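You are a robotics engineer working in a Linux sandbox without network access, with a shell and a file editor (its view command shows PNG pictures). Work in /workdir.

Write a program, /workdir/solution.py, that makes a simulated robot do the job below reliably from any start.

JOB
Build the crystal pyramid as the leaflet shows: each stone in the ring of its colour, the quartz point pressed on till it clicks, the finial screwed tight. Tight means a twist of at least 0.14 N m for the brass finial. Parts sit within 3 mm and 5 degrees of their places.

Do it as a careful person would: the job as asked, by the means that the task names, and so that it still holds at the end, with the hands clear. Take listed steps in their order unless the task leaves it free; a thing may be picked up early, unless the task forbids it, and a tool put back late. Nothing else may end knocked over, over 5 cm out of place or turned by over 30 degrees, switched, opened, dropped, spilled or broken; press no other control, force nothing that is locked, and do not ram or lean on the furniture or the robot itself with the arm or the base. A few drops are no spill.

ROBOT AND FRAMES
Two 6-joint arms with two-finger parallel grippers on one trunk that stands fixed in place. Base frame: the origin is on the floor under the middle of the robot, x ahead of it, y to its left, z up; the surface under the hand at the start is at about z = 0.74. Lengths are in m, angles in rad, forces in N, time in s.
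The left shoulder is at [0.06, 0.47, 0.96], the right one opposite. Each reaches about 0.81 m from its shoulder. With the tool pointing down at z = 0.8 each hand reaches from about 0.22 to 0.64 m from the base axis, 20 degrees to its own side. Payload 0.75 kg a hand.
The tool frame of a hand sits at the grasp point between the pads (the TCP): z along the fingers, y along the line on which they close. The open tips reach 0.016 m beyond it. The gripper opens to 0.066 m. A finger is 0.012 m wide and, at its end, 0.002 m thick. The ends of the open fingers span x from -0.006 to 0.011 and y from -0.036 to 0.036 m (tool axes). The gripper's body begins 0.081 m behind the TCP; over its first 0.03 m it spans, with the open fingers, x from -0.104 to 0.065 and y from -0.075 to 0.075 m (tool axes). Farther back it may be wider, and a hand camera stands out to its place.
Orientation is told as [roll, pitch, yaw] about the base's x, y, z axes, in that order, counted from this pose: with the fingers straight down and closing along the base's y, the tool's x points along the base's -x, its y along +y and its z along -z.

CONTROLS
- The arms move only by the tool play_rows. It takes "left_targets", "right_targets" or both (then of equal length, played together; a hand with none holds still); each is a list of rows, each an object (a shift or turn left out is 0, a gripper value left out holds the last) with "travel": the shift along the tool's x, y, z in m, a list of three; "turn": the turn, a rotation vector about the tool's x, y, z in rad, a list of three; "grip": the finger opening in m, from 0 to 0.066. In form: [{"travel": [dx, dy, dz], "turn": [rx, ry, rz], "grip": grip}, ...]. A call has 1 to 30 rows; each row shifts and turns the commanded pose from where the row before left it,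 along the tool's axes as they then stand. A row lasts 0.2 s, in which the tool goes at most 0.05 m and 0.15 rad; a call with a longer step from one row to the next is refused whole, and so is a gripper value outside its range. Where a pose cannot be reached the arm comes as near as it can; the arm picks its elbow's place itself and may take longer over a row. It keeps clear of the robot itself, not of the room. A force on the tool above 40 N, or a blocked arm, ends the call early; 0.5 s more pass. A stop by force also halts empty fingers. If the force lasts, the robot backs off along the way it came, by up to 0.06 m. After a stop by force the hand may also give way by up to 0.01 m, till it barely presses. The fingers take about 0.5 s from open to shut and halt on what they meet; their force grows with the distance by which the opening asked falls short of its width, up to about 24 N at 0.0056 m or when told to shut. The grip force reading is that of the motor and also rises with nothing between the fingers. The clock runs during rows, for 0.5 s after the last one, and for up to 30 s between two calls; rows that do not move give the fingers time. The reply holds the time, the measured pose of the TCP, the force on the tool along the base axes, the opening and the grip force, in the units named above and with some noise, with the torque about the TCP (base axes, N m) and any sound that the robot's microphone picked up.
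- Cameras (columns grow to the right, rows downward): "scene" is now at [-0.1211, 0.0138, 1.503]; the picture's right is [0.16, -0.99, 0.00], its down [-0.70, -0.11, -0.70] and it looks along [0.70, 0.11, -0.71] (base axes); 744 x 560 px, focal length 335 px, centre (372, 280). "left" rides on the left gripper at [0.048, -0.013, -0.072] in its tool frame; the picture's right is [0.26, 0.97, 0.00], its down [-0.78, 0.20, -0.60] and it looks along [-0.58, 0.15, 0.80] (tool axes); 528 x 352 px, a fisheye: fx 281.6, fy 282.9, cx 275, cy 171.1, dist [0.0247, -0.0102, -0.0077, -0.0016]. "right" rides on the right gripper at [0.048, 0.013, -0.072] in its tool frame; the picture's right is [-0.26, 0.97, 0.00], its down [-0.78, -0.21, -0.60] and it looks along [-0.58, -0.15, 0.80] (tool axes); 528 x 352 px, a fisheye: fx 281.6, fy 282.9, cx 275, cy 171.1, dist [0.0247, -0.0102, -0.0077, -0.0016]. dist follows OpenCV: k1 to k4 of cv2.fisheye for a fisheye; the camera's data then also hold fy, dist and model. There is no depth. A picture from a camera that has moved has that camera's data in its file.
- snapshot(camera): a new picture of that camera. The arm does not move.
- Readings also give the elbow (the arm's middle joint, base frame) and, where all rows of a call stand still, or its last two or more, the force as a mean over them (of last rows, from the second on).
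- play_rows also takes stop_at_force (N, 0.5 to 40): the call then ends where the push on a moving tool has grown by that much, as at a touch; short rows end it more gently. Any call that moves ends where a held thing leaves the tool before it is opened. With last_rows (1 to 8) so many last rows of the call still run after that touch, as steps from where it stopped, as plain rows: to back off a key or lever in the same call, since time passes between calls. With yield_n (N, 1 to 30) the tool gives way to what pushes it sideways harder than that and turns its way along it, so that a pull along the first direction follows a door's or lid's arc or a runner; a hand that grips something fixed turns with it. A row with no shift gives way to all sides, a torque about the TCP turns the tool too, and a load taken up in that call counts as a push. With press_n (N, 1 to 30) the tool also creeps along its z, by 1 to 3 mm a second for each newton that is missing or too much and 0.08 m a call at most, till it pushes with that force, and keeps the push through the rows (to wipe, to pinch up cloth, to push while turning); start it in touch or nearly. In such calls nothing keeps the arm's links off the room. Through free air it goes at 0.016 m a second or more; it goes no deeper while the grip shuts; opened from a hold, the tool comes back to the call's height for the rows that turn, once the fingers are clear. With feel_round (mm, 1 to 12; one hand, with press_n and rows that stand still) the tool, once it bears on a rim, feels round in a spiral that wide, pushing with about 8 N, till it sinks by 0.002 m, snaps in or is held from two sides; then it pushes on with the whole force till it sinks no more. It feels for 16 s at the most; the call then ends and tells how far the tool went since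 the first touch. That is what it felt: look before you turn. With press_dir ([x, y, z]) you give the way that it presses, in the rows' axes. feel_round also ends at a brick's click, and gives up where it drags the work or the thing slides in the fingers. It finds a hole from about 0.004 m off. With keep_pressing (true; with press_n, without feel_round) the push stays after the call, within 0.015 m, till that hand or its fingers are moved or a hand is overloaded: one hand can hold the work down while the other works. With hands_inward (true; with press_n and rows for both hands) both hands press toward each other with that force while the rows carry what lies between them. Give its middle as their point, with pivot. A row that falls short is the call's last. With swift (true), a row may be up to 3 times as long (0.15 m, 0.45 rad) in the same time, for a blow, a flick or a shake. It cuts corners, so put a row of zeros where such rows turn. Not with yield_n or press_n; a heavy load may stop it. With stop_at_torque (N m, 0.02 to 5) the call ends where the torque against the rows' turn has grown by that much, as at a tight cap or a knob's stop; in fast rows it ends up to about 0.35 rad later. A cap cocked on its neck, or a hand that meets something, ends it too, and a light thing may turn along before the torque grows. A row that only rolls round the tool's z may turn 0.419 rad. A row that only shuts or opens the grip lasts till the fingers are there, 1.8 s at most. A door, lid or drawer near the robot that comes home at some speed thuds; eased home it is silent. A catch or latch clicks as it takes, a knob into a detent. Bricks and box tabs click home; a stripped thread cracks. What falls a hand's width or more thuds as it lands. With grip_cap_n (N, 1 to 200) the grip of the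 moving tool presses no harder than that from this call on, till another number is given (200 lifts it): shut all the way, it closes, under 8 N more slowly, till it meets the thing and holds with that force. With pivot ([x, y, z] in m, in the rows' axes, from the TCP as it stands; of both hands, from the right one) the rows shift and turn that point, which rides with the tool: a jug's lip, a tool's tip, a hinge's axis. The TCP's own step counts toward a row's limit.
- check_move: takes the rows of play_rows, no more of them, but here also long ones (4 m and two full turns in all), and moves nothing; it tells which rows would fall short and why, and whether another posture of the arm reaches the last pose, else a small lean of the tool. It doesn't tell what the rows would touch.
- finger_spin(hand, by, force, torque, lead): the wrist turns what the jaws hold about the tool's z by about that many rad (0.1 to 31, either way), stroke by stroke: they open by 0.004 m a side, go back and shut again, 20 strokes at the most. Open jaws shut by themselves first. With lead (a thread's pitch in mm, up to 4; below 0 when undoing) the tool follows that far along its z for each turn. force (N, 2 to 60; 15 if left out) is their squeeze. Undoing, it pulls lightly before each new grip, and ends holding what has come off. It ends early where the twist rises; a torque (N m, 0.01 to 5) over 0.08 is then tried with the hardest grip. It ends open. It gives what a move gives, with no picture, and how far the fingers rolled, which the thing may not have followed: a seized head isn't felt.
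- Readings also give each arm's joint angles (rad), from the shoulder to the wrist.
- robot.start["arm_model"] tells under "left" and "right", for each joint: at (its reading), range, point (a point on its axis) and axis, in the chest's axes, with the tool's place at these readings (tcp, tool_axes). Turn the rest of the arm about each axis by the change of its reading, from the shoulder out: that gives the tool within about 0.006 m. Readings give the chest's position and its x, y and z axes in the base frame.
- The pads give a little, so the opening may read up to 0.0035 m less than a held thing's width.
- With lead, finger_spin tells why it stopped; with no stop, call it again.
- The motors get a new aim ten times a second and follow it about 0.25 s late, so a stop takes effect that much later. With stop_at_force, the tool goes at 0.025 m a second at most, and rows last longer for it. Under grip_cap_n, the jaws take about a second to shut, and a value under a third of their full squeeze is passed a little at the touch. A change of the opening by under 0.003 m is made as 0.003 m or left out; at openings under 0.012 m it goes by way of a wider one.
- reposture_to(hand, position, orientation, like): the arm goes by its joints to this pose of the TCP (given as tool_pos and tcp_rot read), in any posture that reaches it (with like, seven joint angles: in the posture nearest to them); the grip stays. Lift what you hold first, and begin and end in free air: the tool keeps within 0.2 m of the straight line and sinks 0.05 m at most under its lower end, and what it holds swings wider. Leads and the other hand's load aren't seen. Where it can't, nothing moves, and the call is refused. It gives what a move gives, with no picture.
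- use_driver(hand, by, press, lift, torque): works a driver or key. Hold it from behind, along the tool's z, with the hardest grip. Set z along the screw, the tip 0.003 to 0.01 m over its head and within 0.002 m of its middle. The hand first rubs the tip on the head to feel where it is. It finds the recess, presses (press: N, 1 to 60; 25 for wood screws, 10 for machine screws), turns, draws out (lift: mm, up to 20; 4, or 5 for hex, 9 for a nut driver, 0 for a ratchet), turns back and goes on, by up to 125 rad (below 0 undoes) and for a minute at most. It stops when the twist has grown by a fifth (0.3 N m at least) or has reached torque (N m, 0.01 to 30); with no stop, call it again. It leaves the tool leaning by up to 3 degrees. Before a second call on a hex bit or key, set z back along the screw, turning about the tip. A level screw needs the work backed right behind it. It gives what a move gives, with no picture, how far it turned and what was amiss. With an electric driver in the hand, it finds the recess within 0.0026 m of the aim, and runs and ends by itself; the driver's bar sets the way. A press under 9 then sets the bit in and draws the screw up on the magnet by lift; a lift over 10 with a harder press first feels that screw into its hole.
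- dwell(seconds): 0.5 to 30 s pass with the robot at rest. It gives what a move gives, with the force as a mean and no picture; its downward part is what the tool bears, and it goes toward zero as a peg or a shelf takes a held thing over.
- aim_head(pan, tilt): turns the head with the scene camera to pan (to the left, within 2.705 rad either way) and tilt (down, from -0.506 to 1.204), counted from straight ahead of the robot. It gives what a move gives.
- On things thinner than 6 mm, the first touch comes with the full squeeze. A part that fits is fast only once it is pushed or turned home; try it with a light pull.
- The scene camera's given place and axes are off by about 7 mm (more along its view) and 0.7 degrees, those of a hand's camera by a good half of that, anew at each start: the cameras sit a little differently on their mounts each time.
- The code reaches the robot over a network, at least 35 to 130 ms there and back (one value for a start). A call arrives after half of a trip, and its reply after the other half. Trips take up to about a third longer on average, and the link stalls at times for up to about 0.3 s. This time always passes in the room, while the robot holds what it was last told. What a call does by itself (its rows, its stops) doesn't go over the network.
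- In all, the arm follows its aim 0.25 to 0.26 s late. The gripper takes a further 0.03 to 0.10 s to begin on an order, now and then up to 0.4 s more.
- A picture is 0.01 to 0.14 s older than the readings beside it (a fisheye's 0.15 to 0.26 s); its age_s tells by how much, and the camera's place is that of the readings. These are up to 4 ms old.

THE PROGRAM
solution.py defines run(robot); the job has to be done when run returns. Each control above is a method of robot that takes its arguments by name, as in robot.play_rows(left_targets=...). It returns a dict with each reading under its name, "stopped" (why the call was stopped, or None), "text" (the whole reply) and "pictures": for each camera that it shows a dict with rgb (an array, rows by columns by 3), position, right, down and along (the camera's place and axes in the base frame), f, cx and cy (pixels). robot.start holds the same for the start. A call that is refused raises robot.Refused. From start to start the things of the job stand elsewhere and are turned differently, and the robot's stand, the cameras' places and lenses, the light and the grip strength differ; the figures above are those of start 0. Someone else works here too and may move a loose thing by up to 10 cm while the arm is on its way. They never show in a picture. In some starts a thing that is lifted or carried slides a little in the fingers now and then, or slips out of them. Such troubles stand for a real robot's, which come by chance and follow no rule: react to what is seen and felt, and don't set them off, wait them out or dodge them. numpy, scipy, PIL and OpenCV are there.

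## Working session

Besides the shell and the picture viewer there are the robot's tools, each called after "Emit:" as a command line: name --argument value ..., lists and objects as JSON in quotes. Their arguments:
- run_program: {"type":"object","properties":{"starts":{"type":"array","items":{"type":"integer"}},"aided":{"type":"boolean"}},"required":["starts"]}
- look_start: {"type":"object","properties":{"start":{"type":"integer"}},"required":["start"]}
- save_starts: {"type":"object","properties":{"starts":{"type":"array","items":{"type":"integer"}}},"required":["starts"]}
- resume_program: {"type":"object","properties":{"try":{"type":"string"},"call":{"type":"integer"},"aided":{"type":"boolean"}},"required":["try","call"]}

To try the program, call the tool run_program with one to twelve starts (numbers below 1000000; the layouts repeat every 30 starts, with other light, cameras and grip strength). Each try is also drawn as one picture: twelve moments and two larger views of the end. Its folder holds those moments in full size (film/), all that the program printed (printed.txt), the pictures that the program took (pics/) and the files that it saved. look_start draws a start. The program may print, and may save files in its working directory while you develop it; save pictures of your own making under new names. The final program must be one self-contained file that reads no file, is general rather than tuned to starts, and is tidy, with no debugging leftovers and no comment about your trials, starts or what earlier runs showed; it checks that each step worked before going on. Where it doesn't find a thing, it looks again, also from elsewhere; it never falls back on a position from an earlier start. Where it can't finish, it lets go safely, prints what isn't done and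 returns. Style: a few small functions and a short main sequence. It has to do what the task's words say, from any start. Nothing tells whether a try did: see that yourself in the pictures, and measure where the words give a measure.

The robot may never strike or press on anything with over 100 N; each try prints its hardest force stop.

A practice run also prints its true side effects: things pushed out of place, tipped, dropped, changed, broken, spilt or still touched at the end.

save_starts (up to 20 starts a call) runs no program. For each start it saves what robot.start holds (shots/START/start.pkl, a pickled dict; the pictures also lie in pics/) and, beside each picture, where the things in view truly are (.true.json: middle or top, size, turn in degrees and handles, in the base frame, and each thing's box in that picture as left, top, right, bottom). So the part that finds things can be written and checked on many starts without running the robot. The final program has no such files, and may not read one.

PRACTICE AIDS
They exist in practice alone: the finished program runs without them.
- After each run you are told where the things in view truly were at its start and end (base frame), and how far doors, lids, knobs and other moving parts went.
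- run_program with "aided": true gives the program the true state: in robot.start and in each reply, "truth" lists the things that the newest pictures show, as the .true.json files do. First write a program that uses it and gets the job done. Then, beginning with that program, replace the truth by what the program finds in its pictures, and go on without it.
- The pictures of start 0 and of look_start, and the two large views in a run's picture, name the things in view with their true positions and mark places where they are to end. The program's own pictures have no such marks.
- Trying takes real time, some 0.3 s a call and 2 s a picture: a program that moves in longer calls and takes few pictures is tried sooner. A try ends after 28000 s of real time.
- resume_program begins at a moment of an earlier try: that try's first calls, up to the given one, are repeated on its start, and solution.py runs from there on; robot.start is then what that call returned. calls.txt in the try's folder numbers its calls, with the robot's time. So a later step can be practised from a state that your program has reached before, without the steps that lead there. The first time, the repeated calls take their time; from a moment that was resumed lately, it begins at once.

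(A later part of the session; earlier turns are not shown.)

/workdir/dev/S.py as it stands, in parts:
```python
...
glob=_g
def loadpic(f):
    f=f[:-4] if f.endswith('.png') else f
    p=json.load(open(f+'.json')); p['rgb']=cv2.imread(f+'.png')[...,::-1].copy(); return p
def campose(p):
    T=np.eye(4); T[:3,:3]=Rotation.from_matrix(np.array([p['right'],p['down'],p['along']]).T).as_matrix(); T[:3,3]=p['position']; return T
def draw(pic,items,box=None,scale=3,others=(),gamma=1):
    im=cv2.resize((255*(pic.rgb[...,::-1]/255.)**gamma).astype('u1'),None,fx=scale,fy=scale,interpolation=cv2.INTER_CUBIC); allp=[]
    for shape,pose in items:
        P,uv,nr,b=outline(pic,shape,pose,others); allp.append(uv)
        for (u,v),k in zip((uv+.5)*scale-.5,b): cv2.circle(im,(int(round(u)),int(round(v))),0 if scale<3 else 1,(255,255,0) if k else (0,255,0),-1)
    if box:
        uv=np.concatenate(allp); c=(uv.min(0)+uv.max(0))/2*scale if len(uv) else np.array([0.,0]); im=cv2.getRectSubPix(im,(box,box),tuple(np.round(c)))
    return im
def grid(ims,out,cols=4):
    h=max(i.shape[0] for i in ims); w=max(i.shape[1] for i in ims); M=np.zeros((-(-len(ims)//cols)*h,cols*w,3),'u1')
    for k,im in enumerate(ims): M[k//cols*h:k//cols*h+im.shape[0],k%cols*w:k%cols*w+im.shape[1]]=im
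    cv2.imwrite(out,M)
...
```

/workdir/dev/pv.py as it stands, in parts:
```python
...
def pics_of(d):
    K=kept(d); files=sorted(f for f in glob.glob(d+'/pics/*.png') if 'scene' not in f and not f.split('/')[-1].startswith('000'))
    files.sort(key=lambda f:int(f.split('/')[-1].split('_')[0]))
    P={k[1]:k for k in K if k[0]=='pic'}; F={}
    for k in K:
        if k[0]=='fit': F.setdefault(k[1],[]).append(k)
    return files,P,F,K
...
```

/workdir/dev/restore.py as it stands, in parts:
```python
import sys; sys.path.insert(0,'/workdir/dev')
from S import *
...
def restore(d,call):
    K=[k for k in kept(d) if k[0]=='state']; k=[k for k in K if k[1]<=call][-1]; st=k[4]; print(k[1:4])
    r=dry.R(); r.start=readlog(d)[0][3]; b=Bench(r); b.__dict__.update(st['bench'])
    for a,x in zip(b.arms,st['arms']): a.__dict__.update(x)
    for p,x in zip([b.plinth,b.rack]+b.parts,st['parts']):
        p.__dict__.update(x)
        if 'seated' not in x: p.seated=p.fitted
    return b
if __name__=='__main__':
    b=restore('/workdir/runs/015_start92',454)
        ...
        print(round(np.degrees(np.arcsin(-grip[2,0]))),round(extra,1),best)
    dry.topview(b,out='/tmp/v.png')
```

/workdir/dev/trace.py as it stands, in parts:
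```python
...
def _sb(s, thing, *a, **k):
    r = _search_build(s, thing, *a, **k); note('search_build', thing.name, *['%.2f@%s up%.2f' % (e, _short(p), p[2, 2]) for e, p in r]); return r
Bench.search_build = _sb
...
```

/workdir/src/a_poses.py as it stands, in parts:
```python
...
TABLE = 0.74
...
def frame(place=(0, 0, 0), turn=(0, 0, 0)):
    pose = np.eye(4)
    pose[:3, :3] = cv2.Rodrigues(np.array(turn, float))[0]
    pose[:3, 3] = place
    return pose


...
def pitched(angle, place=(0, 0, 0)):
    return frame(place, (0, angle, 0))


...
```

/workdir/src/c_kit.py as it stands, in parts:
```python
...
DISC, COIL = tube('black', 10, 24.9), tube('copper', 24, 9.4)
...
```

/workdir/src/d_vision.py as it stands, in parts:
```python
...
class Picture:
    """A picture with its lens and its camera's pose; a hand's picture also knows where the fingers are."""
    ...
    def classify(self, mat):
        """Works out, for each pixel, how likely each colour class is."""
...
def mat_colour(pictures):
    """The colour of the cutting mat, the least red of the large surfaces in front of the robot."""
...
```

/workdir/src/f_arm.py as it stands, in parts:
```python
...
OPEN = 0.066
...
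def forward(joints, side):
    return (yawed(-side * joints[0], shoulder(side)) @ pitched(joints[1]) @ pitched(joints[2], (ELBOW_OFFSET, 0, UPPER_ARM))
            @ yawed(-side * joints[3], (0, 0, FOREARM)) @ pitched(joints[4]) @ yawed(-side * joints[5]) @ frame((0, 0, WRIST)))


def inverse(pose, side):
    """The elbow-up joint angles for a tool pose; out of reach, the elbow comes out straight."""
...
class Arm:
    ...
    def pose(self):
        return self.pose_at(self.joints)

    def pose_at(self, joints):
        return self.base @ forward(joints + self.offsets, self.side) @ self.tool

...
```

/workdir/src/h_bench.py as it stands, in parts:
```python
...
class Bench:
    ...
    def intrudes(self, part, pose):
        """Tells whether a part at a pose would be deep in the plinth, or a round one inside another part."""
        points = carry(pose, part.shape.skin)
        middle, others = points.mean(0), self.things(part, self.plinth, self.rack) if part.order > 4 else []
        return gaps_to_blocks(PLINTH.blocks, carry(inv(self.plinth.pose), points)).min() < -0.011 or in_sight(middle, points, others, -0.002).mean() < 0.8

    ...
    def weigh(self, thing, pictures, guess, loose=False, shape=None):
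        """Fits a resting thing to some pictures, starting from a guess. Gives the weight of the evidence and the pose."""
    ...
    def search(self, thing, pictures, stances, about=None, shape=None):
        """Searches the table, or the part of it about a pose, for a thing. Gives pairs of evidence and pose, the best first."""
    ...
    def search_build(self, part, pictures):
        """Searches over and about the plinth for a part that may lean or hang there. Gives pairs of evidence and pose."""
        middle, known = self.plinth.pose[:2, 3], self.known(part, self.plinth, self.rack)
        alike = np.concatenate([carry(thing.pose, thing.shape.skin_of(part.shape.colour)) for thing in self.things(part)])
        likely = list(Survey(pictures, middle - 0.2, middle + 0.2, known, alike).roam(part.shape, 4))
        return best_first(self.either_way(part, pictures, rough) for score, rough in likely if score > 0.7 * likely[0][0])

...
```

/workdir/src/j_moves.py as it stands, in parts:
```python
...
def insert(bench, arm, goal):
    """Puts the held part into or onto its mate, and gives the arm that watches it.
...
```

```bash
cd /workdir && cat > dev/replay.py <<'EOF'
import sys; sys.path.insert(0,'/workdir/dev')
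from restore import *
from pv import *
T='/workdir/runs/024_start202'; D='/workdir/runs/023_start202'
b=restore(T,52); files,P,F,K=pics_of(T); nominal={}
for n,k in P.items(): nominal[k[3]]=inv(forward(k[8],k[3]))@campose(loadpic(files[n-1]))
def pic(name):
    d=loadpic(D+'/pics/'+name)
    if 'scene' in name:
        p=Picture(d,b.head_error@campose(d)); p.classify(mat_colour([p])); return p
    arm=b.arms['right' in name]; j=inverse(campose(d)@inv(nominal[arm.side]),arm.side)
    p=Picture(d,arm.pose_at(j)@arm.lens,arm.mount,OPEN); p.classify(arm.mat); p.name=name; return p
names=sorted(f.split('/')[-1][:-4] for f in glob.glob(D+'/pics/*.png'))
def span(a,c): return [pic(n) for n in names if a<=int(n.split('_')[0])<=c]
show=lambda r:['%.2f@%s up%.2f'%(e,(p[:3,3]*1e3).round(),p[2,2]) for e,p in r]
if __name__=='__main__':
    disc=b.parts[1]; first=span(73,73); wide=span(77,104); close=span(108,112)
    print('spot',show([b.weigh(disc,first,disc.pose)]),show(b.search(disc,first,[frame((*-disc.pose[:2,3],-TABLE))@disc.pose],disc.pose)))
    disc.last_rest,disc.pose=disc.pose,None
    g=b.search(disc,wide,disc.stances); print(show(g)); g2=b.search_build(disc,wide); print(show(g2))
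    for e,guess in g[:2]+g2[:1]:
        for ps in (span(108,110),span(110,112),wide):
            r=[b.weigh(disc,ps,s,loose=True) for s in (guess,guess@pitched(np.pi,(0,0,disc.height)))]; print(len(ps),show(r),[b.intrudes(disc,p) for _,p in r])
    grid([cv2.putText(draw(p,[(DISC,g[0][1])],None,1),p.name,(5,18),0,0.6,(0,255,255),2) for p in first+span(104,119)],'/tmp/v.png',3)
EOF
python3 dev/replay.py; sed -n '105,125p' runs/023_start202/calls.txt
```

```text
(52, 'fit_part', 'spindle')
spot ['0.02@[211. 157. 740.] up1.00'] ['0.10@[173. 105. 740.] up1.00', '0.08@[171. 163. 740.] up1.00', '0.07@[172. 131. 740.] up1.00', '0.02@[190. 138. 740.] up1.00']
['0.53@[310. 174. 741.] up1.00', '0.28@[ 473. -497.  740.] up1.00', '0.19@[753. 485. 741.] up1.00']
['0.17@[205.  38. 866.] up0.33', '0.14@[195. 204. 889.] up0.17', '0.14@[206. 175. 885.] up-0.06', '0.11@[195. 194. 891.] up0.13']
2 ['0.00@[310. 174. 741.] up1.00', '0.00@[310. 174. 749.] up-1.00'] [np.False_, np.False_]
2 ['0.00@[310. 174. 741.] up1.00', '0.00@[310. 174. 749.] up-1.00'] [np.False_, np.False_]
12 ['0.54@[309. 174. 741.] up1.00', '0.57@[309. 174. 751.] up-1.00'] [np.False_, np.False_]
2 ['0.20@[ 469. -501.  732.] up0.98', '0.44@[ 471. -495.  747.] up-0.99'] [np.False_, np.False_]
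2 ['0.51@[ 471. -497.  739.] up0.99', '0.56@[ 471. -498.  749.] up-1.00'] [np.False_, np.False_]
12 ['0.22@[ 478. -495.  732.] up0.94', '0.21@[ 478. -499.  742.] up-0.93'] [np.False_, np.False_]
2 ['0.00@[205.  38. 866.] up0.33', '0.00@[197.  39. 869.] up-0.33'] [np.False_, np.False_]
2 ['0.00@[205.  38. 866.] up0.33', '0.00@[197.  39. 869.] up-0.33'] [np.False_, np.False_]
12 ['0.17@[205.  40. 866.] up0.31', '0.17@[195.  34. 867.] up-0.31'] [np.False_, np.False_]
105 287.9 s snapshot
106 292.5 s play_rows
107 298.0 s play_rows
108 298.1 s snapshot
109 304.0 s play_rows
110 304.1 s snapshot
111 306.9 s play_rows
112 307.0 s snapshot
113 310.7 s play_rows
114 310.8 s snapshot
115 315.4 s play_rows
116 315.5 s snapshot
117 321.2 s play_rows
118 321.3 s snapshot
119 326.0 s play_rows
120 326.1 s snapshot
121 329.4 s play_rows
122 329.5 s snapshot
123 346.6 s play_rows
124 348.0 s play_rows
125 348.1 s snapshot
```

View /tmp/v.png

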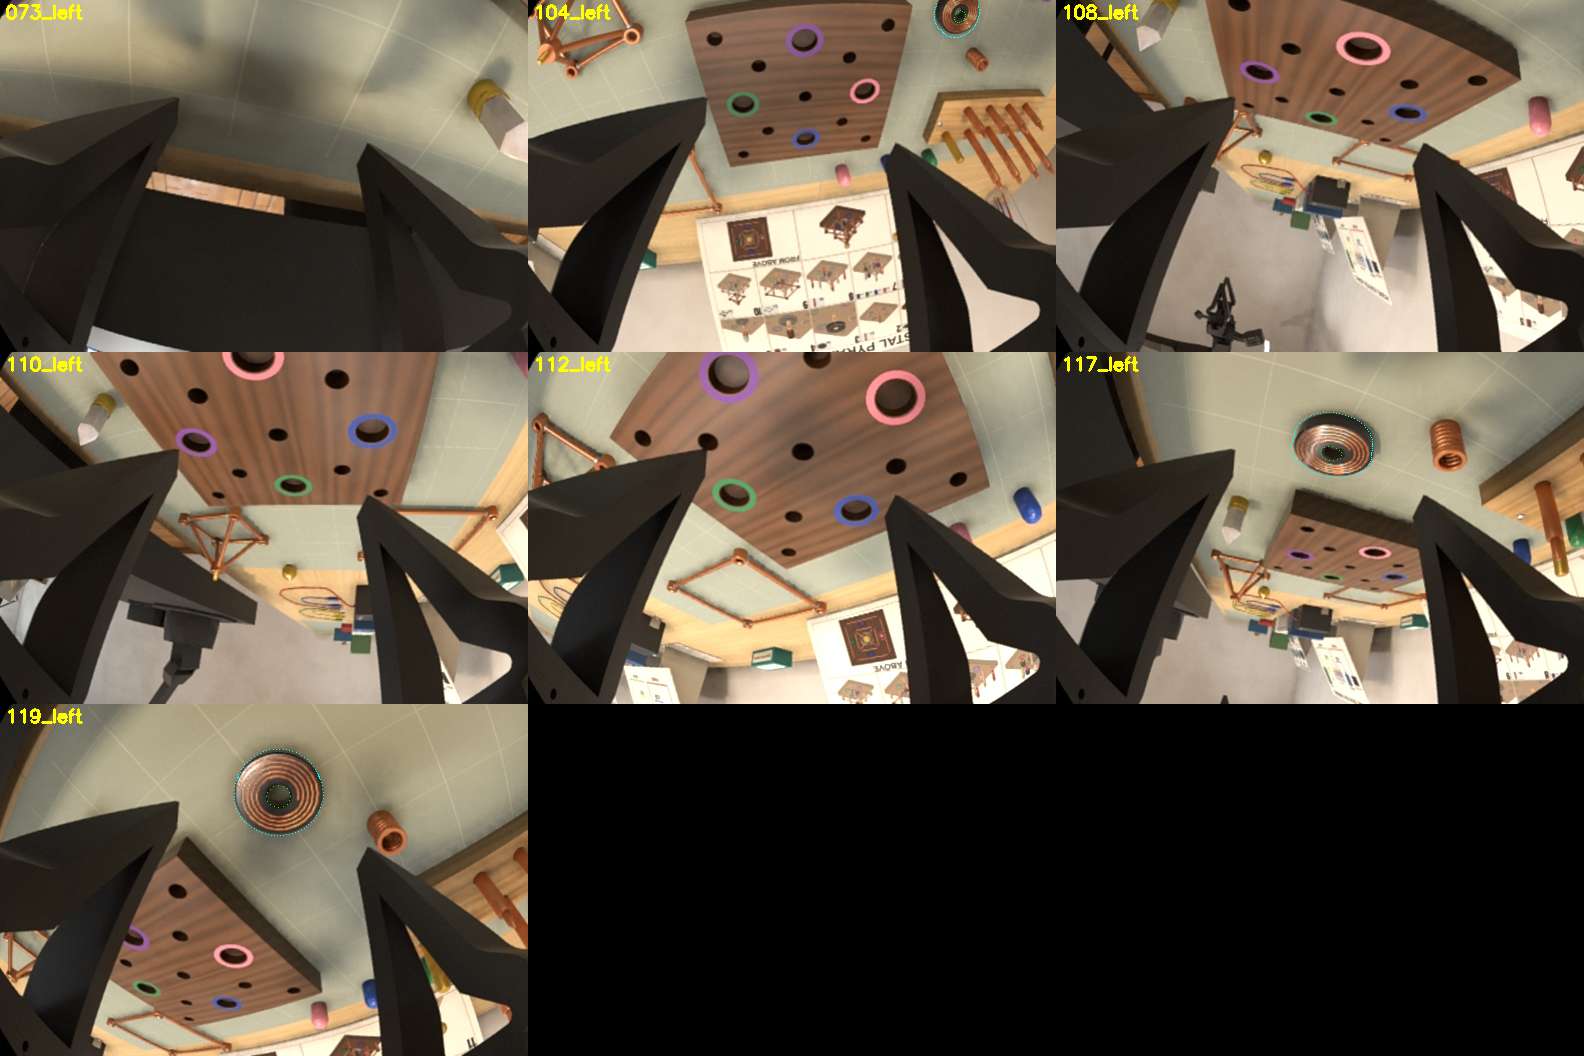

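```bash
cd /workdir; wc -l src/*.py; cat dev/replay.py
```

```text
    90 src/a_poses.py
   167 src/b_shapes.py
   115 src/c_kit.py
   235 src/d_vision.py
   123 src/e_survey.py
   196 src/f_arm.py
    76 src/g_calib.py
   235 src/h_bench.py
   166 src/i_plan.py
   313 src/j_moves.py
   241 src/k_job.py
  1957 total
import sys; sys.path.insert(0,'/workdir/dev')
from restore import *
from pv import *
T='/workdir/runs/024_start202'; D='/workdir/runs/023_start202'
b=restore(T,52); files,P,F,K=pics_of(T); nominal={}
for n,k in P.items(): nominal[k[3]]=inv(forward(k[8],k[3]))@campose(loadpic(files[n-1]))
def pic(name):
    d=loadpic(D+'/pics/'+name)
    if 'scene' in name:
        p=Picture(d,b.head_error@campose(d)); p.classify(mat_colour([p])); return p
    arm=b.arms['right' in name]; j=inverse(campose(d)@inv(nominal[arm.side]),arm.side)
    p=Picture(d,arm.pose_at(j)@arm.lens,arm.mount,OPEN); p.classify(arm.mat); p.name=name; return p
names=sorted(f.split('/')[-1][:-4] for f in glob.glob(D+'/pics/*.png'))
def span(a,c): return [pic(n) for n in names if a<=int(n.split('_')[0])<=c]
show=lambda r:['%.2f@%s up%.2f'%(e,(p[:3,3]*1e3).round(),p[2,2]) for e,p in r]
if __name__=='__main__':
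    disc=b.parts[1]; first=span(73,73); wide=span(77,104); close=span(108,112)
    print('spot',show([b.weigh(disc,first,disc.pose)]),show(b.search(disc,first,[frame((*-disc.pose[:2,3],-TABLE))@disc.pose],disc.pose)))
    disc.last_rest,disc.pose=disc.pose,None
    g=b.search(disc,wide,disc.stances); print(show(g)); g2=b.search_build(disc,wide); print(show(g2))
    for e,guess in g[:2]+g2[:1]:
        for ps in (span(108,110),span(110,112),wide):
            r=[b.weigh(disc,ps,s,loose=True) for s in (guess,guess@pitched(np.pi,(0,0,disc.height)))]; print(len(ps),show(r),[b.intrudes(disc,p) for _,p in r])
    grid([cv2.putText(draw(p,[(DISC,g[0][1])],None,1),p.name,(5,18),0,0.6,(0,255,255),2) for p in first+span(104,119)],'/tmp/v.png',3)
```

```bash
cd /workdir; cat src/h_bench.py
```

```text
# ---------------------------------------------------------------------------------------------- the bench

LEVEL = np.cos(np.radians(5))
LOW, HIGH = np.array([0.15, -0.6]), np.array([0.82, 0.68])
OWN_BODY = np.concatenate([block_points(0.1, 0.16, -0.6, 0.6, 0.1)[::3] + (0, 0, TABLE)]
                          + [ring(0.075, 24) + (0.06, 0.47 * side, z) for side in (1, -1) for z in np.arange(0.86, 1.05, 0.02)])


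def best_first(pairs):
    return sorted(pairs, key=lambda pair: -pair[0])


def cheapest_first(pairs):
    return sorted(pairs, key=lambda pair: pair[0])


def upright(pose):
    return yawed(heading(pose[:, 0]), (*pose[:2, 3], TABLE))


def rested(part, pose):
    """The pose, made quite upright or level if the part nearly stands on the table, or a peg nearly lies on it or on the plinth.

    A stone whose foot is hidden in its pocket seems to lean more than it can; the finial can be gripped as if it stood.
    """
    middle = carry(pose, np.array([0, 0, part.height / 2]))
    pose = frame(carry(pose, FINIAL_MIDDLE) - FINIAL_MIDDLE) if part.shape is FINIAL else pose
    for level in (TABLE, TABLE + 0.026):
        if part.shape in RACKED and abs(pose[2, 2]) < 0.1 and abs(middle[2] - part.width / 2 - level) < 0.004:
            return frame((*middle[:2], level)) @ part.lying([heading(-pose[:, 2])])[0]
    if part.shape in STONE.values() and 0.5 < pose[2, 2] < np.cos(0.42):
        return frame(carry(pose, part.pinch), 0.42 * unit(np.cross((0, 0, 1), pose[:3, 2]))) @ frame(-part.pinch)
    return upright(pose) if pose[2, 2] > 0.98 and abs(pose[2, 3] - TABLE) < 0.003 else pose


def longest_run(values):
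    """The first and last index of the stretch with the greatest sum."""
    sums = np.cumsum(values)
    last = (sums - np.minimum.accumulate(sums)).argmax()
    return np.array([sums[:last + 1].argmin(), last])


class Bench:
    """What is known of the table and of the things on it."""

    def __init__(self, robot):
        self.robot, self.arms = robot, [Arm(robot, 'left'), Arm(robot, 'right')]
        self.plinth = Part('plinth', PLINTH, (0, 81.6, 24), 22, order=4, aims=RIM_AIMS)
        self.rack, self.parts = Part('rack', RACK, order=1), kit()
        self.roof = self.parts[-2]
        self.clutter, self.mat, self.head_error, self.berth = OWN_BODY, None, np.eye(4), np.zeros(2)
        self.sightings, self.plinth_poses = [], []

    def other(self, arm):
        return self.arms[arm is self.arms[0]]

    def things(self, *but):
        return [thing for thing in (self.plinth, self.rack, *self.parts) if thing.pose is not None and thing not in but]

    def loose(self, *but):
        return [part for part in self.things(self.plinth, self.rack, *but) if not part.seated]

    def fallen(self):
        """The loose parts that lie on or over the plinth."""
        return [part for part in self.loose() if np.abs(carry(inv(self.plinth.pose), part.skin)[:, :2]).max(1).min() < 0.09]

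    def exposed(self):
        """The seated parts that no later one shuts in."""
        return [part for k, part in enumerate(self.parts) if part.seated
                and not any(later.seated and later.shape is LIDS.get(part.shape, PYRAMID) for later in self.parts[k + 1:])]

    def obstacles(self, *but):
        return [self.clutter] + [thing.skin for thing in self.things(*but)]

    def known(self, *but):
        return np.concatenate([np.zeros((0, 3))] + self.obstacles(*but)[1:])

    def mouth(self, part):
        """The pose at which a part meets its mate."""
        return raised(self.plinth.pose @ part.seat, part.depth)

    def intrudes(self, part, pose):
        """Tells whether a part at a pose would be deep in the plinth, or a round one inside another part."""
        points = carry(pose, part.shape.skin)
        middle, others = points.mean(0), self.things(part, self.plinth, self.rack) if part.order > 4 else []
        return gaps_to_blocks(PLINTH.blocks, carry(inv(self.plinth.pose), points)).min() < -0.011 or in_sight(middle, points, others, -0.002).mean() < 0.8

    def put(self, thing, pose):
        """Notes where a thing is; what is seated on the plinth goes with it."""
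        thing.pose = upright(pose) if thing is self.plinth else pose
        for part in self.parts:
            if part.seated and all(part is not arm.load for arm in self.arms):
                part.pose = self.plinth.pose @ part.seat

    def head_picture(self):
        data = self.robot.snapshot(camera='scene')['pictures']['scene']
        axes = Rotation.from_matrix(np.array([data['right'], data['down'], data['along']]).T)
        picture = Picture(data, self.head_error @ frame(data['position'], axes.as_rotvec()))
        picture.classify(mat_colour([picture]))
        return picture

    def map_table(self, pictures):
        """Finds the mat, and takes whatever hides the wood beside or behind it as a heap to keep clear of."""
        survey = Survey(pictures, LOW, HIGH, self.known())
        mat, wood, places = survey.layer(0, ('mat',)), survey.layer(0, ('wood',)), survey.grid
        middle = (np.abs(places - (0.44, 0.05)) < (0.1, 0.33))[..., ::-1]
        (x0, x1), (y0, y1) = (longest_run((mat * middle[..., k:k + 1]).sum(1 - k) @ (1, -0.6)) * survey.CELL + LOW[k] for k in (0, 1))
        self.mat = np.array([(x0, y0), (x1, y0), (x1, y1), (x0, y1)])
        outside = (places[..., 0] > x0 + 0.05) & ((places < (x0, y0)) | (places > (x1, y1))).any(2)
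        hidden = cv2.morphologyEx((outside & (wood @ (1, -0.2) < 0)).astype('u1'), cv2.MORPH_OPEN, np.ones((5, 5)))
        depth = cv2.distanceTransform(cv2.morphologyEx(hidden, cv2.MORPH_CLOSE, np.ones((15, 15))), cv2.DIST_L2, 3) * survey.CELL
        heap = np.dstack([places, TABLE + np.minimum(3 * depth, 0.2)])[::4, ::4]
        self.clutter = np.r_[OWN_BODY, heap[(depth[::4, ::4] > 0) & (depth[::4, ::4] < 0.1)]]
        self.arms[0].left_bound = max(y1 + 0.27, 0.6)

    def weigh(self, thing, pictures, guess, loose=False, shape=None):
        """Fits a resting thing to some pictures, starting from a guess. Gives the weight of the evidence and the pose."""
        shape, others, points = shape or thing.shape, self.things(thing), carry(guess, thing.shape.skin)
        lean = 0.25 if loose else 0.04 if thing.shape in RACKED else 0.002
        spread, foot = [0.01, 0.01, 0.008 if loose else 0.001, lean, lean, 0.1], frame((*points[:, :2].mean(0), points[:, 2].min()))
        if shape in STONE.values() and norm((foot - self.mouth(thing))[:2, 3]) < 0.035:
            share, pose = fit_colour(pictures, shape, guess, spread, self.mouth(thing)[:3, 3], self.known(thing, self.plinth))
            return share * (1 + fit(pictures, shape, pose, [0.002] * 3 + [0.1] * 3, others, (4, 3, 2, 2))[1]) / 2, pose
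        radii = (12, 8, 6, 4, 3, 2, 2)[len(pictures) > 3:]
        pose, quality, _ = fit(pictures, shape, guess, spread, others, radii, inv(guess) @ foot)
        return quality * colour_match(pictures, shape, pose, others), pose

    def search(self, thing, pictures, stances, about=None, shape=None):
        """Searches the table, or the part of it about a pose, for a thing. Gives pairs of evidence and pose, the best first."""
        low, high = (LOW, HIGH) if about is None else (about[:2, 3] - 0.15, about[:2, 3] + 0.15)
        likely, found = list(Survey(pictures, low, high, self.known(thing)).search(shape or thing.shape, stances, 4)), []
        for score, rough in likely:
            if score >= 0.6 * likely[0][0]:
                evidence, pose = self.weigh(thing, pictures, rough, shape=shape)
                found.append((evidence * min(score / 0.4, 1), pose))
        return best_first(found)

    def either_way(self, part, pictures, guess):
        """Weighs a loose part at a guessed pose and turned end for end. It is more likely upright."""
        found = []
        for start in (guess, guess @ pitched(np.pi, (0, 0, part.height))):
            evidence, pose = self.weigh(part, pictures, start, loose=True)
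            found.append((0 if self.intrudes(part, pose) else evidence + 0.03 * pose[2, 2], pose))
        return best_first(found)[0]

    def search_build(self, part, pictures):
        """Searches over and about the plinth for a part that may lean or hang there. Gives pairs of evidence and pose."""
        middle, known = self.plinth.pose[:2, 3], self.known(part, self.plinth, self.rack)
        alike = np.concatenate([carry(thing.pose, thing.shape.skin_of(part.shape.colour)) for thing in self.things(part)])
        likely = list(Survey(pictures, middle - 0.2, middle + 0.2, known, alike).roam(part.shape, 4))
        return best_first(self.either_way(part, pictures, rough) for score, rough in likely if score > 0.7 * likely[0][0])

    def spot(self, thing, pictures):
        """Brings a resting thing's pose up to date from close pictures; it may have been moved some way."""
        evidence, pose = self.weigh(thing, pictures, thing.pose)
        if evidence < 0.45:
            stances = [frame((*-thing.pose[:2, 3], -TABLE)) @ thing.pose] if thing.order > 4 else thing.stances
            evidence, pose = best_first([(1.2 * evidence, pose)] + self.search(thing, pictures, stances, thing.pose))[0]
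        if evidence < 0.3:
            raise Trouble(f'the {thing.name} is not where it was')
        self.put(thing, pose)

    def spot_plinth(self, picture):
        """The plinth's pose as a close picture shows it, which takes up what is left of the arm's error there.

        If the frames hide its edges, it is enough that the pyramid frame shows where it should be.
        """
        others = self.things(self.plinth) + [arm for arm in self.arms if arm.mount is not picture.mount]
        for _ in range(2):
            pose, quality, _ = fit([picture], PLINTH, self.plinth.pose, [0.003, 0.003, 0.001, 0.004, 0.004, 0.02], others, (14, 10, 6, 4, 3, 2, 2))
            if quality > 0.45:
                self.put(self.plinth, pose)
                return pose
            if self.roof.seated and self.near_seat(self.roof, self.plinth.pose @ self.roof.seat, [picture]) is not None:
                return self.plinth.pose
            self.spot(self.plinth, [picture])
        raise Trouble('the plinth does not show clearly')

    def near_seat(self, part, seat, pictures, play=0.0012):
        """Fits a part near a seat; it may rock in a hole, or be wedged in its mouth or on its pins. Gives its pose, or None."""
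        others, spread = self.things(part), [play, play, 0.001 if part.fast else 0.004] + [20 * play] * 2 + [0.04]
        hole = frame((0, 0, 0.018 - part.seat[2, 3]))
        fits = [fit(pictures, part.shape, seat, spread, others, radii + (8, 6, 4, 3, 2, 2), hole) for radii in ((), (18, 12))]
        best, mouth = max(fits, key=lambda result: result[1]), seat @ frame((0, 0, part.depth))
        if part.shape in STONE.values() and spill(pictures, part.shape, best[0], mouth[:3, 3]) > 0.065:
            return None
        if best[1] < (0.75 if mouth[2, 3] < TABLE + 0.028 else 0.66 * (part is self.roof)):
            wedged = [mouth @ frame(turn=lean * axis) @ frame((0, 0, -sunk)) for lean, sunk in ((0.12, 0.007), (0.3, 0.005)) for axis in ring(1, 8)]
            rival = challenge(best, 10 + 2 * len(pictures), pictures, part.shape, wedged, [play, play, 0.002, 0.08, 0.08, 0.01], others, mouth)
            best = best if part is self.roof and rival[0][2, 2] > LEVEL else rival
        pose, quality, _ = best
        return pose if quality > 0.42 and quality + colour_match(pictures, part.shape, pose, others) > 0.95 else None

    def finial_seat(self, plinth, pictures):
        """The finial's seat on the pyramid frame, which can sway and twist on its posts."""
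        roof = self.near_seat(self.roof, plinth @ self.roof.seat, pictures)
        if roof is None or (roof[2, 2] < LEVEL and not self.parts[-1].seated):
            raise Trouble('the pyramid frame is out of place')
        return roof @ inv(self.roof.seat) @ self.parts[-1].seat

    def check_seat(self, part, pictures):
        """Notes whether some pictures show a part seated, and fitted. A tight finial is where the frame under it is."""
        gauge = self.roof if part.shape is FINIAL and part.fast else part
        seat = self.plinth.pose @ gauge.seat
        pose = self.near_seat(gauge, seat, pictures)
        if pose is None and part.fast and part.shape in FASTENED:
            pose = seat
        part.pose, part.seated, part.fitted = None, False, False
        if pose is not None:
            part.pose, astray = pose @ inv(gauge.seat) @ part.seat, carry(pose, gauge.shape.skin) - carry(seat, gauge.shape.skin)
            straight = norm(astray, axis=1).max() < 0.003
            part.seated = straight or part.shape in FASTENED or (astray[:, 2].max() < 0.003 and part.shape not in STONE.values())
            part.fitted = straight and part.fast


class Floor:
    """How far each place on the table is from some obstacles and from a line round the mat and the strip left of it."""
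    CELL = 0.003

    def __init__(self, mat, clouds):
        self.free = np.zeros(((HIGH - LOW) / self.CELL).astype(int), 'u1')
        corners = np.array(self.cells(mat + [(0, 0), (0, 0), (0, 0.09), (0, 0.09)]))[::-1].T.astype('i4')
        cv2.polylines(cv2.fillConvexPoly(self.free, corners, 1), [corners], True, 1, int(0.04 / self.CELL))
        self.free[self.cells(np.concatenate(clouds))] = 0
        self.gaps = cv2.distanceTransform(self.free, cv2.DIST_L2, 3) * self.CELL

    def cells(self, points):
        cells = np.clip(np.round((points[..., :2] - LOW) / self.CELL).astype(int), 0, np.array(self.free.shape) - 1)
        return cells[..., 0], cells[..., 1]

    def room(self, places, points):
        """For each place, the least gap of some points set about it."""
        return self.gaps[self.cells(places[:, None, :2] + points[:, :2])].min(1)
```

```bash
cd /workdir; cat src/k_job.py
```

```text
# ---------------------------------------------------------------------------------------------- the job

def calibrate(bench, arms, count):
    """Shows the plinth to each hand's camera from several sides, and works out the arms' errors. Gives the pictures."""
    taken = []
    for arm in arms:
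        views = most_unlike(arm, clear_views(bench, arm, carry(bench.plinth.pose, CENTRE * MM), (0.915, 0.98)), count)
        pictures = [look_from(bench, arm, view) for view in views]
        if arm.mat is None:
            arm.mount = arm.lens = find_mount(arm, pictures)
            arm.mat = mat_colour(pictures)
            for picture in pictures:
                picture.mount = arm.mount
                picture.classify(arm.mat)
        taken += [(arm, picture) for picture in pictures]
    bench.plinth_poses.append(bench.plinth.pose)
    unused = list(taken)
    for _ in range(3):
        for arm, picture in list(unused):
            picture.pose = arm.pose_at(picture.joints) @ arm.lens
            pose, quality, information = find_plinth(picture, bench.plinth.pose, bench.things(bench.plinth))
            if quality > 0.65:
                bench.sightings.append((arm, picture.joints, len(bench.plinth_poses) - 1, inv(picture.pose) @ pose, information))
                unused.remove((arm, picture))
        bench.put(bench.plinth, solve_offsets(bench.arms, bench.sightings, bench.plinth_poses)[-1])
    for arm, picture in taken:
        picture.pose = arm.pose_at(picture.joints) @ arm.lens
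    return [picture for _, picture in taken]


def get_bearings(bench):
    """Calibrates the arms and the head on the plinth, and finds everything on the table."""
    plinth, rack = bench.plinth, bench.rack
    for arm in bench.arms:
        arm.reposture(arm.joints_for(arm.rest_pose()))
    bench.robot.aim_head(pan=0.05, tilt=0.9)
    head = bench.head_picture()
    rough = bench.search(plinth, [head], plinth.stances)[0][1]
    bench.put(plinth, rough)
    bench.map_table([head])
    pictures = calibrate(bench, bench.arms[::-1], 7)
    bench.head_error = plinth.pose @ inv(fit([head], PLINTH, rough, [0.01] * 5 + [0.02], radii=(3, 2, 2))[0]) @ bench.head_error
    pictures += look_around(bench)
    rack.pose = upright(bench.search(rack, pictures, rack.stances, shape=FULL_RACK)[0][1])
    for part, slot in zip([part for part in bench.parts if part.shape in RACKED], RACK_SLOTS):
        part.pose = rack.pose @ frame(np.array(slot) * MM)
    for part in sorted(bench.parts, key=lambda part: (part.order > 4, part.shape in (DISC, QUARTZ))):
        if part.pose is None:
            evidence, pose = bench.search(part, pictures, part.stances)[0]
            part.pose = upright(pose) if evidence > 0.15 else None
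    bench.map_table(pictures)


def look_at_seat(bench, part):
    """Checks from close by how a part sits on the plinth."""
    part.pose = bench.plinth.pose @ part.seat
    bench.check_seat(part, look_at(bench, part, 3) or look_at_plinth(bench))


def look_at_plinth(bench):
    pictures = look_at(bench, bench.plinth, 3)
    if not pictures:
        raise Trouble('there is no clear view of the plinth')
    bench.spot(bench.plinth, pictures)
    return pictures


def confirm(bench, part, pictures):
    """Checks how a part sits on the plinth, and looks again if it seems amiss."""
    bench.check_seat(part, pictures)
    if not part.fitted:
        look_at_seat(bench, part)


def inspect(bench):
    pictures = look_at_plinth(bench)
    for part in bench.exposed():
        confirm(bench, part, pictures)


def look_for(bench, part, pictures):
    """Searches everywhere for a part that has gone, standing or lying, and looks closely at the likeliest places."""
    stances, found = part.stances + part.lying(np.linspace(0, 2 * np.pi, 48, endpoint=False)), []
    guesses = bench.search(part, pictures, stances)[:3] + bench.search_build(part, pictures)[:2]
    guesses += [bench.weigh(part, pictures, part.last_rest)] if part.last_rest is not None else []
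    for _, guess in best_first((evidence * part.trust(pose), pose) for evidence, pose in guesses if evidence > 0.08):
        part.pose = guess
        evidence, pose = bench.either_way(part, look_at(bench, part, 2) or pictures, guess)
        found += [(evidence * part.trust(pose), rested(part, pose))] if evidence > 0.35 else []
        if found and found[-1][0] > 0.55:
            break
    part.pose = best_first(found)[0][1] if found else None


def see_which_way_up(bench, part):
    """The finial is nearly a ball, so it takes close pictures from several sides to tell whether it stands or how it lies.

    If it cannot be turned over where it lies, it is first to be carried off as if it stood.
    """
    pictures = look_at(bench, part, 4)
    if pictures:
        bench.spot(part, pictures)
        middle = carry(part.pose, FINIAL_MIDDLE)
        ways = np.array(turns(1) + [turn @ pitched(lean) for lean in np.radians(range(76, 150, 9)) for turn in turns(40)])
        way = ways[sum(finial_misfits(picture, middle, ways[:, :3, 2], bench.things(part)) for picture in pictures).argmin()]
        part.pose, part.tumbled = frame(middle) @ way @ frame(-FINIAL_MIDDLE), way[2, 2] < 1
    if not (part.tumbled and Planner(bench, part, TOLL).ferrying().arm):
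        part.pose = rested(part, part.pose)


def take_off(bench, part):
    """Takes a fallen part off the plinth, or else a frame that shuts it in. Tells whether it could."""
    for mover in [part] + [lid for lid in bench.exposed()[::-1] if lid.order == 4]:
        if Planner(bench, mover, TOLL).ferrying().arm:
            ferry(bench, mover)
            return True
    return False


def take_stock(bench):
    """Looks the table over, finds again whatever is no longer where it was, and takes off what has fallen on the plinth."""
    pictures = look_around(bench)
    bench.spot(bench.plinth, pictures)
    close = look_at_plinth(bench)
    for part in bench.loose():
        evidence, pose = bench.weigh(part, pictures + close, part.pose)
        if evidence < 0.25 or norm(pose[:3, 3] - part.pose[:3, 3]) > 0.008 or part.trust(part.pose) < 1:
            part.last_rest, part.pose = part.pose, None
    for part in bench.parts[::-1]:
        part.tumbled |= part.shape is FINIAL and (part.pose is None or bool(part.shunned))
        if part in bench.exposed():
            confirm(bench, part, close)
        elif part.pose is None and part.shunned:
            look_at_seat(bench, part)
        if part.pose is None:
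            look_for(bench, part, pictures + close)
        if part in bench.fallen() and take_off(bench, part):
            return take_stock(bench)


def draw_plinth_near(bench):
    """Clears a way and slides the plinth to where the left arm reaches all over it."""
    arm, plinth = bench.arms[0], bench.plinth
    planner = Planner(bench, plinth, TOLL)
    plan = planner.sliding(arm) if norm(plinth.pose[:2, 3] - bench.berth) > 0.03 else NO_PLAN
    if plan.arm and norm(plan.goal[-1][:2, 3] - plinth.pose[:2, 3]) > 0.02:
        route = plan.goal
        clear_way(planner, plan, route[3:])
        pick(bench, arm, plinth, plan.grasp)
        arm.steer([step for before, after in zip(route, route[1:]) for step in between(before @ inv(arm.hold), after @ inv(arm.hold), 0.008)])
        bench.put(plinth, plinth.pose)
        let_go(bench, arm)
    if norm(plinth.pose[:2, 3] - bench.plinth_poses[-1][:2, 3]) > 0.02:
        calibrate(bench, [arm], 6)
    bench.berth = plinth.pose[:2, 3]


def bring(bench, part):
    """Gets a part within reach, and seats it. Gives the arm that holds it and the arm that watches it."""
    draw_plinth_near(bench)
    ideal = Planner(bench, part).seating(ideal=True)
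    for patience in (4.5, 6, 8, 50):
        if part.tumbled:
            see_which_way_up(bench, part)
        plan = Planner(bench, part).seating()
        if plan.cost < ideal.cost + patience and not part.tumbled:
            lift(bench, plan, part)
            return plan.arm, insert(bench, plan.arm, plan.goal)
        ferry(bench, part)
    raise Trouble(f'the {part.name} cannot be brought to its place')


def straighten(bench, part):
    """Takes hold of a seated part again, and sets it straight. Gives the arm that holds it and the arm that watches it."""
    _, arm, grasp, _ = Planner(bench, part).seating()
    if arm is None:
        raise Trouble(f'the {part.name} cannot be gripped again')
    pick(bench, arm, part, grasp)
    home = bench.plinth.pose @ part.seat @ inv(arm.hold)
    arm.steer(between(arm.pose, raised(home, arm.pose[2, 3] - home[2, 3]), 0.0015))
    return arm, arm


def fit_part(bench, part):
    """Seats a part, makes it fast, and checks how it sits. What is left of a lean after two more tries is put up with."""
    for tries in range(3):
        if part.pose is None:
            raise Trouble(f'the {part.name} is not to be seen')
        arm, watcher = straighten(bench, part) if part.seated else bring(bench, part)
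        part.fast = part.fast or (click_home(arm) if part.shape is QUARTZ else screw_tight(bench, arm))
        let_go(bench, arm)
        picture = watcher.picture()
        as_seen = bench.spot_plinth(picture)
        picture.pose = bench.plinth.pose @ inv(as_seen) @ picture.pose
        confirm(bench, part, [picture])
        if part.fitted or (tries == 2 and part.seated and part.fast):
            part.fitted = True
            return
    raise Trouble(f'the {part.name} does not sit right')


def fit_parts(bench, count):
    """Sees to it that the first so many parts are fitted, in the leaflet's order."""
    for part in bench.parts[:count]:
        if not part.fitted:
            fit_part(bench, part)


def persist(bench, step, *details):
    """Does a step; after any trouble it frees the hands, takes stock and tries again."""
    for attempt in range(10):
        try:
            if attempt and bench.rack.pose is not None:
                for arm in bench.arms:
                    put_aside(bench, arm)
                take_stock(bench)
            return step(bench, *details)
        except Exception as trouble:
            print(f'Trouble: {trouble}.')
    raise Trouble('too many tries have failed')


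def build(bench):
    """Fits one part after the other; before the frames go on and at the end, the work is looked over and mended."""
    for count in range(1, len(bench.parts) + 1):
        persist(bench, fit_parts, count)
        if count == len(bench.parts) or bench.parts[count].shape is TIE:
            persist(bench, inspect)
            persist(bench, fit_parts, count)


def run(robot):
    bench = Bench(robot)
    with contextlib.suppress(Trouble):
        persist(bench, get_bearings)
        build(bench)
    for step, arm in itertools.product((put_aside, park), bench.arms):
            step(bench, arm)
    amiss = [part.name for part in bench.parts if not part.fitted]
    print(f'Not done: {", ".join(amiss)}.' if amiss else 'The pyramid is built.')
```

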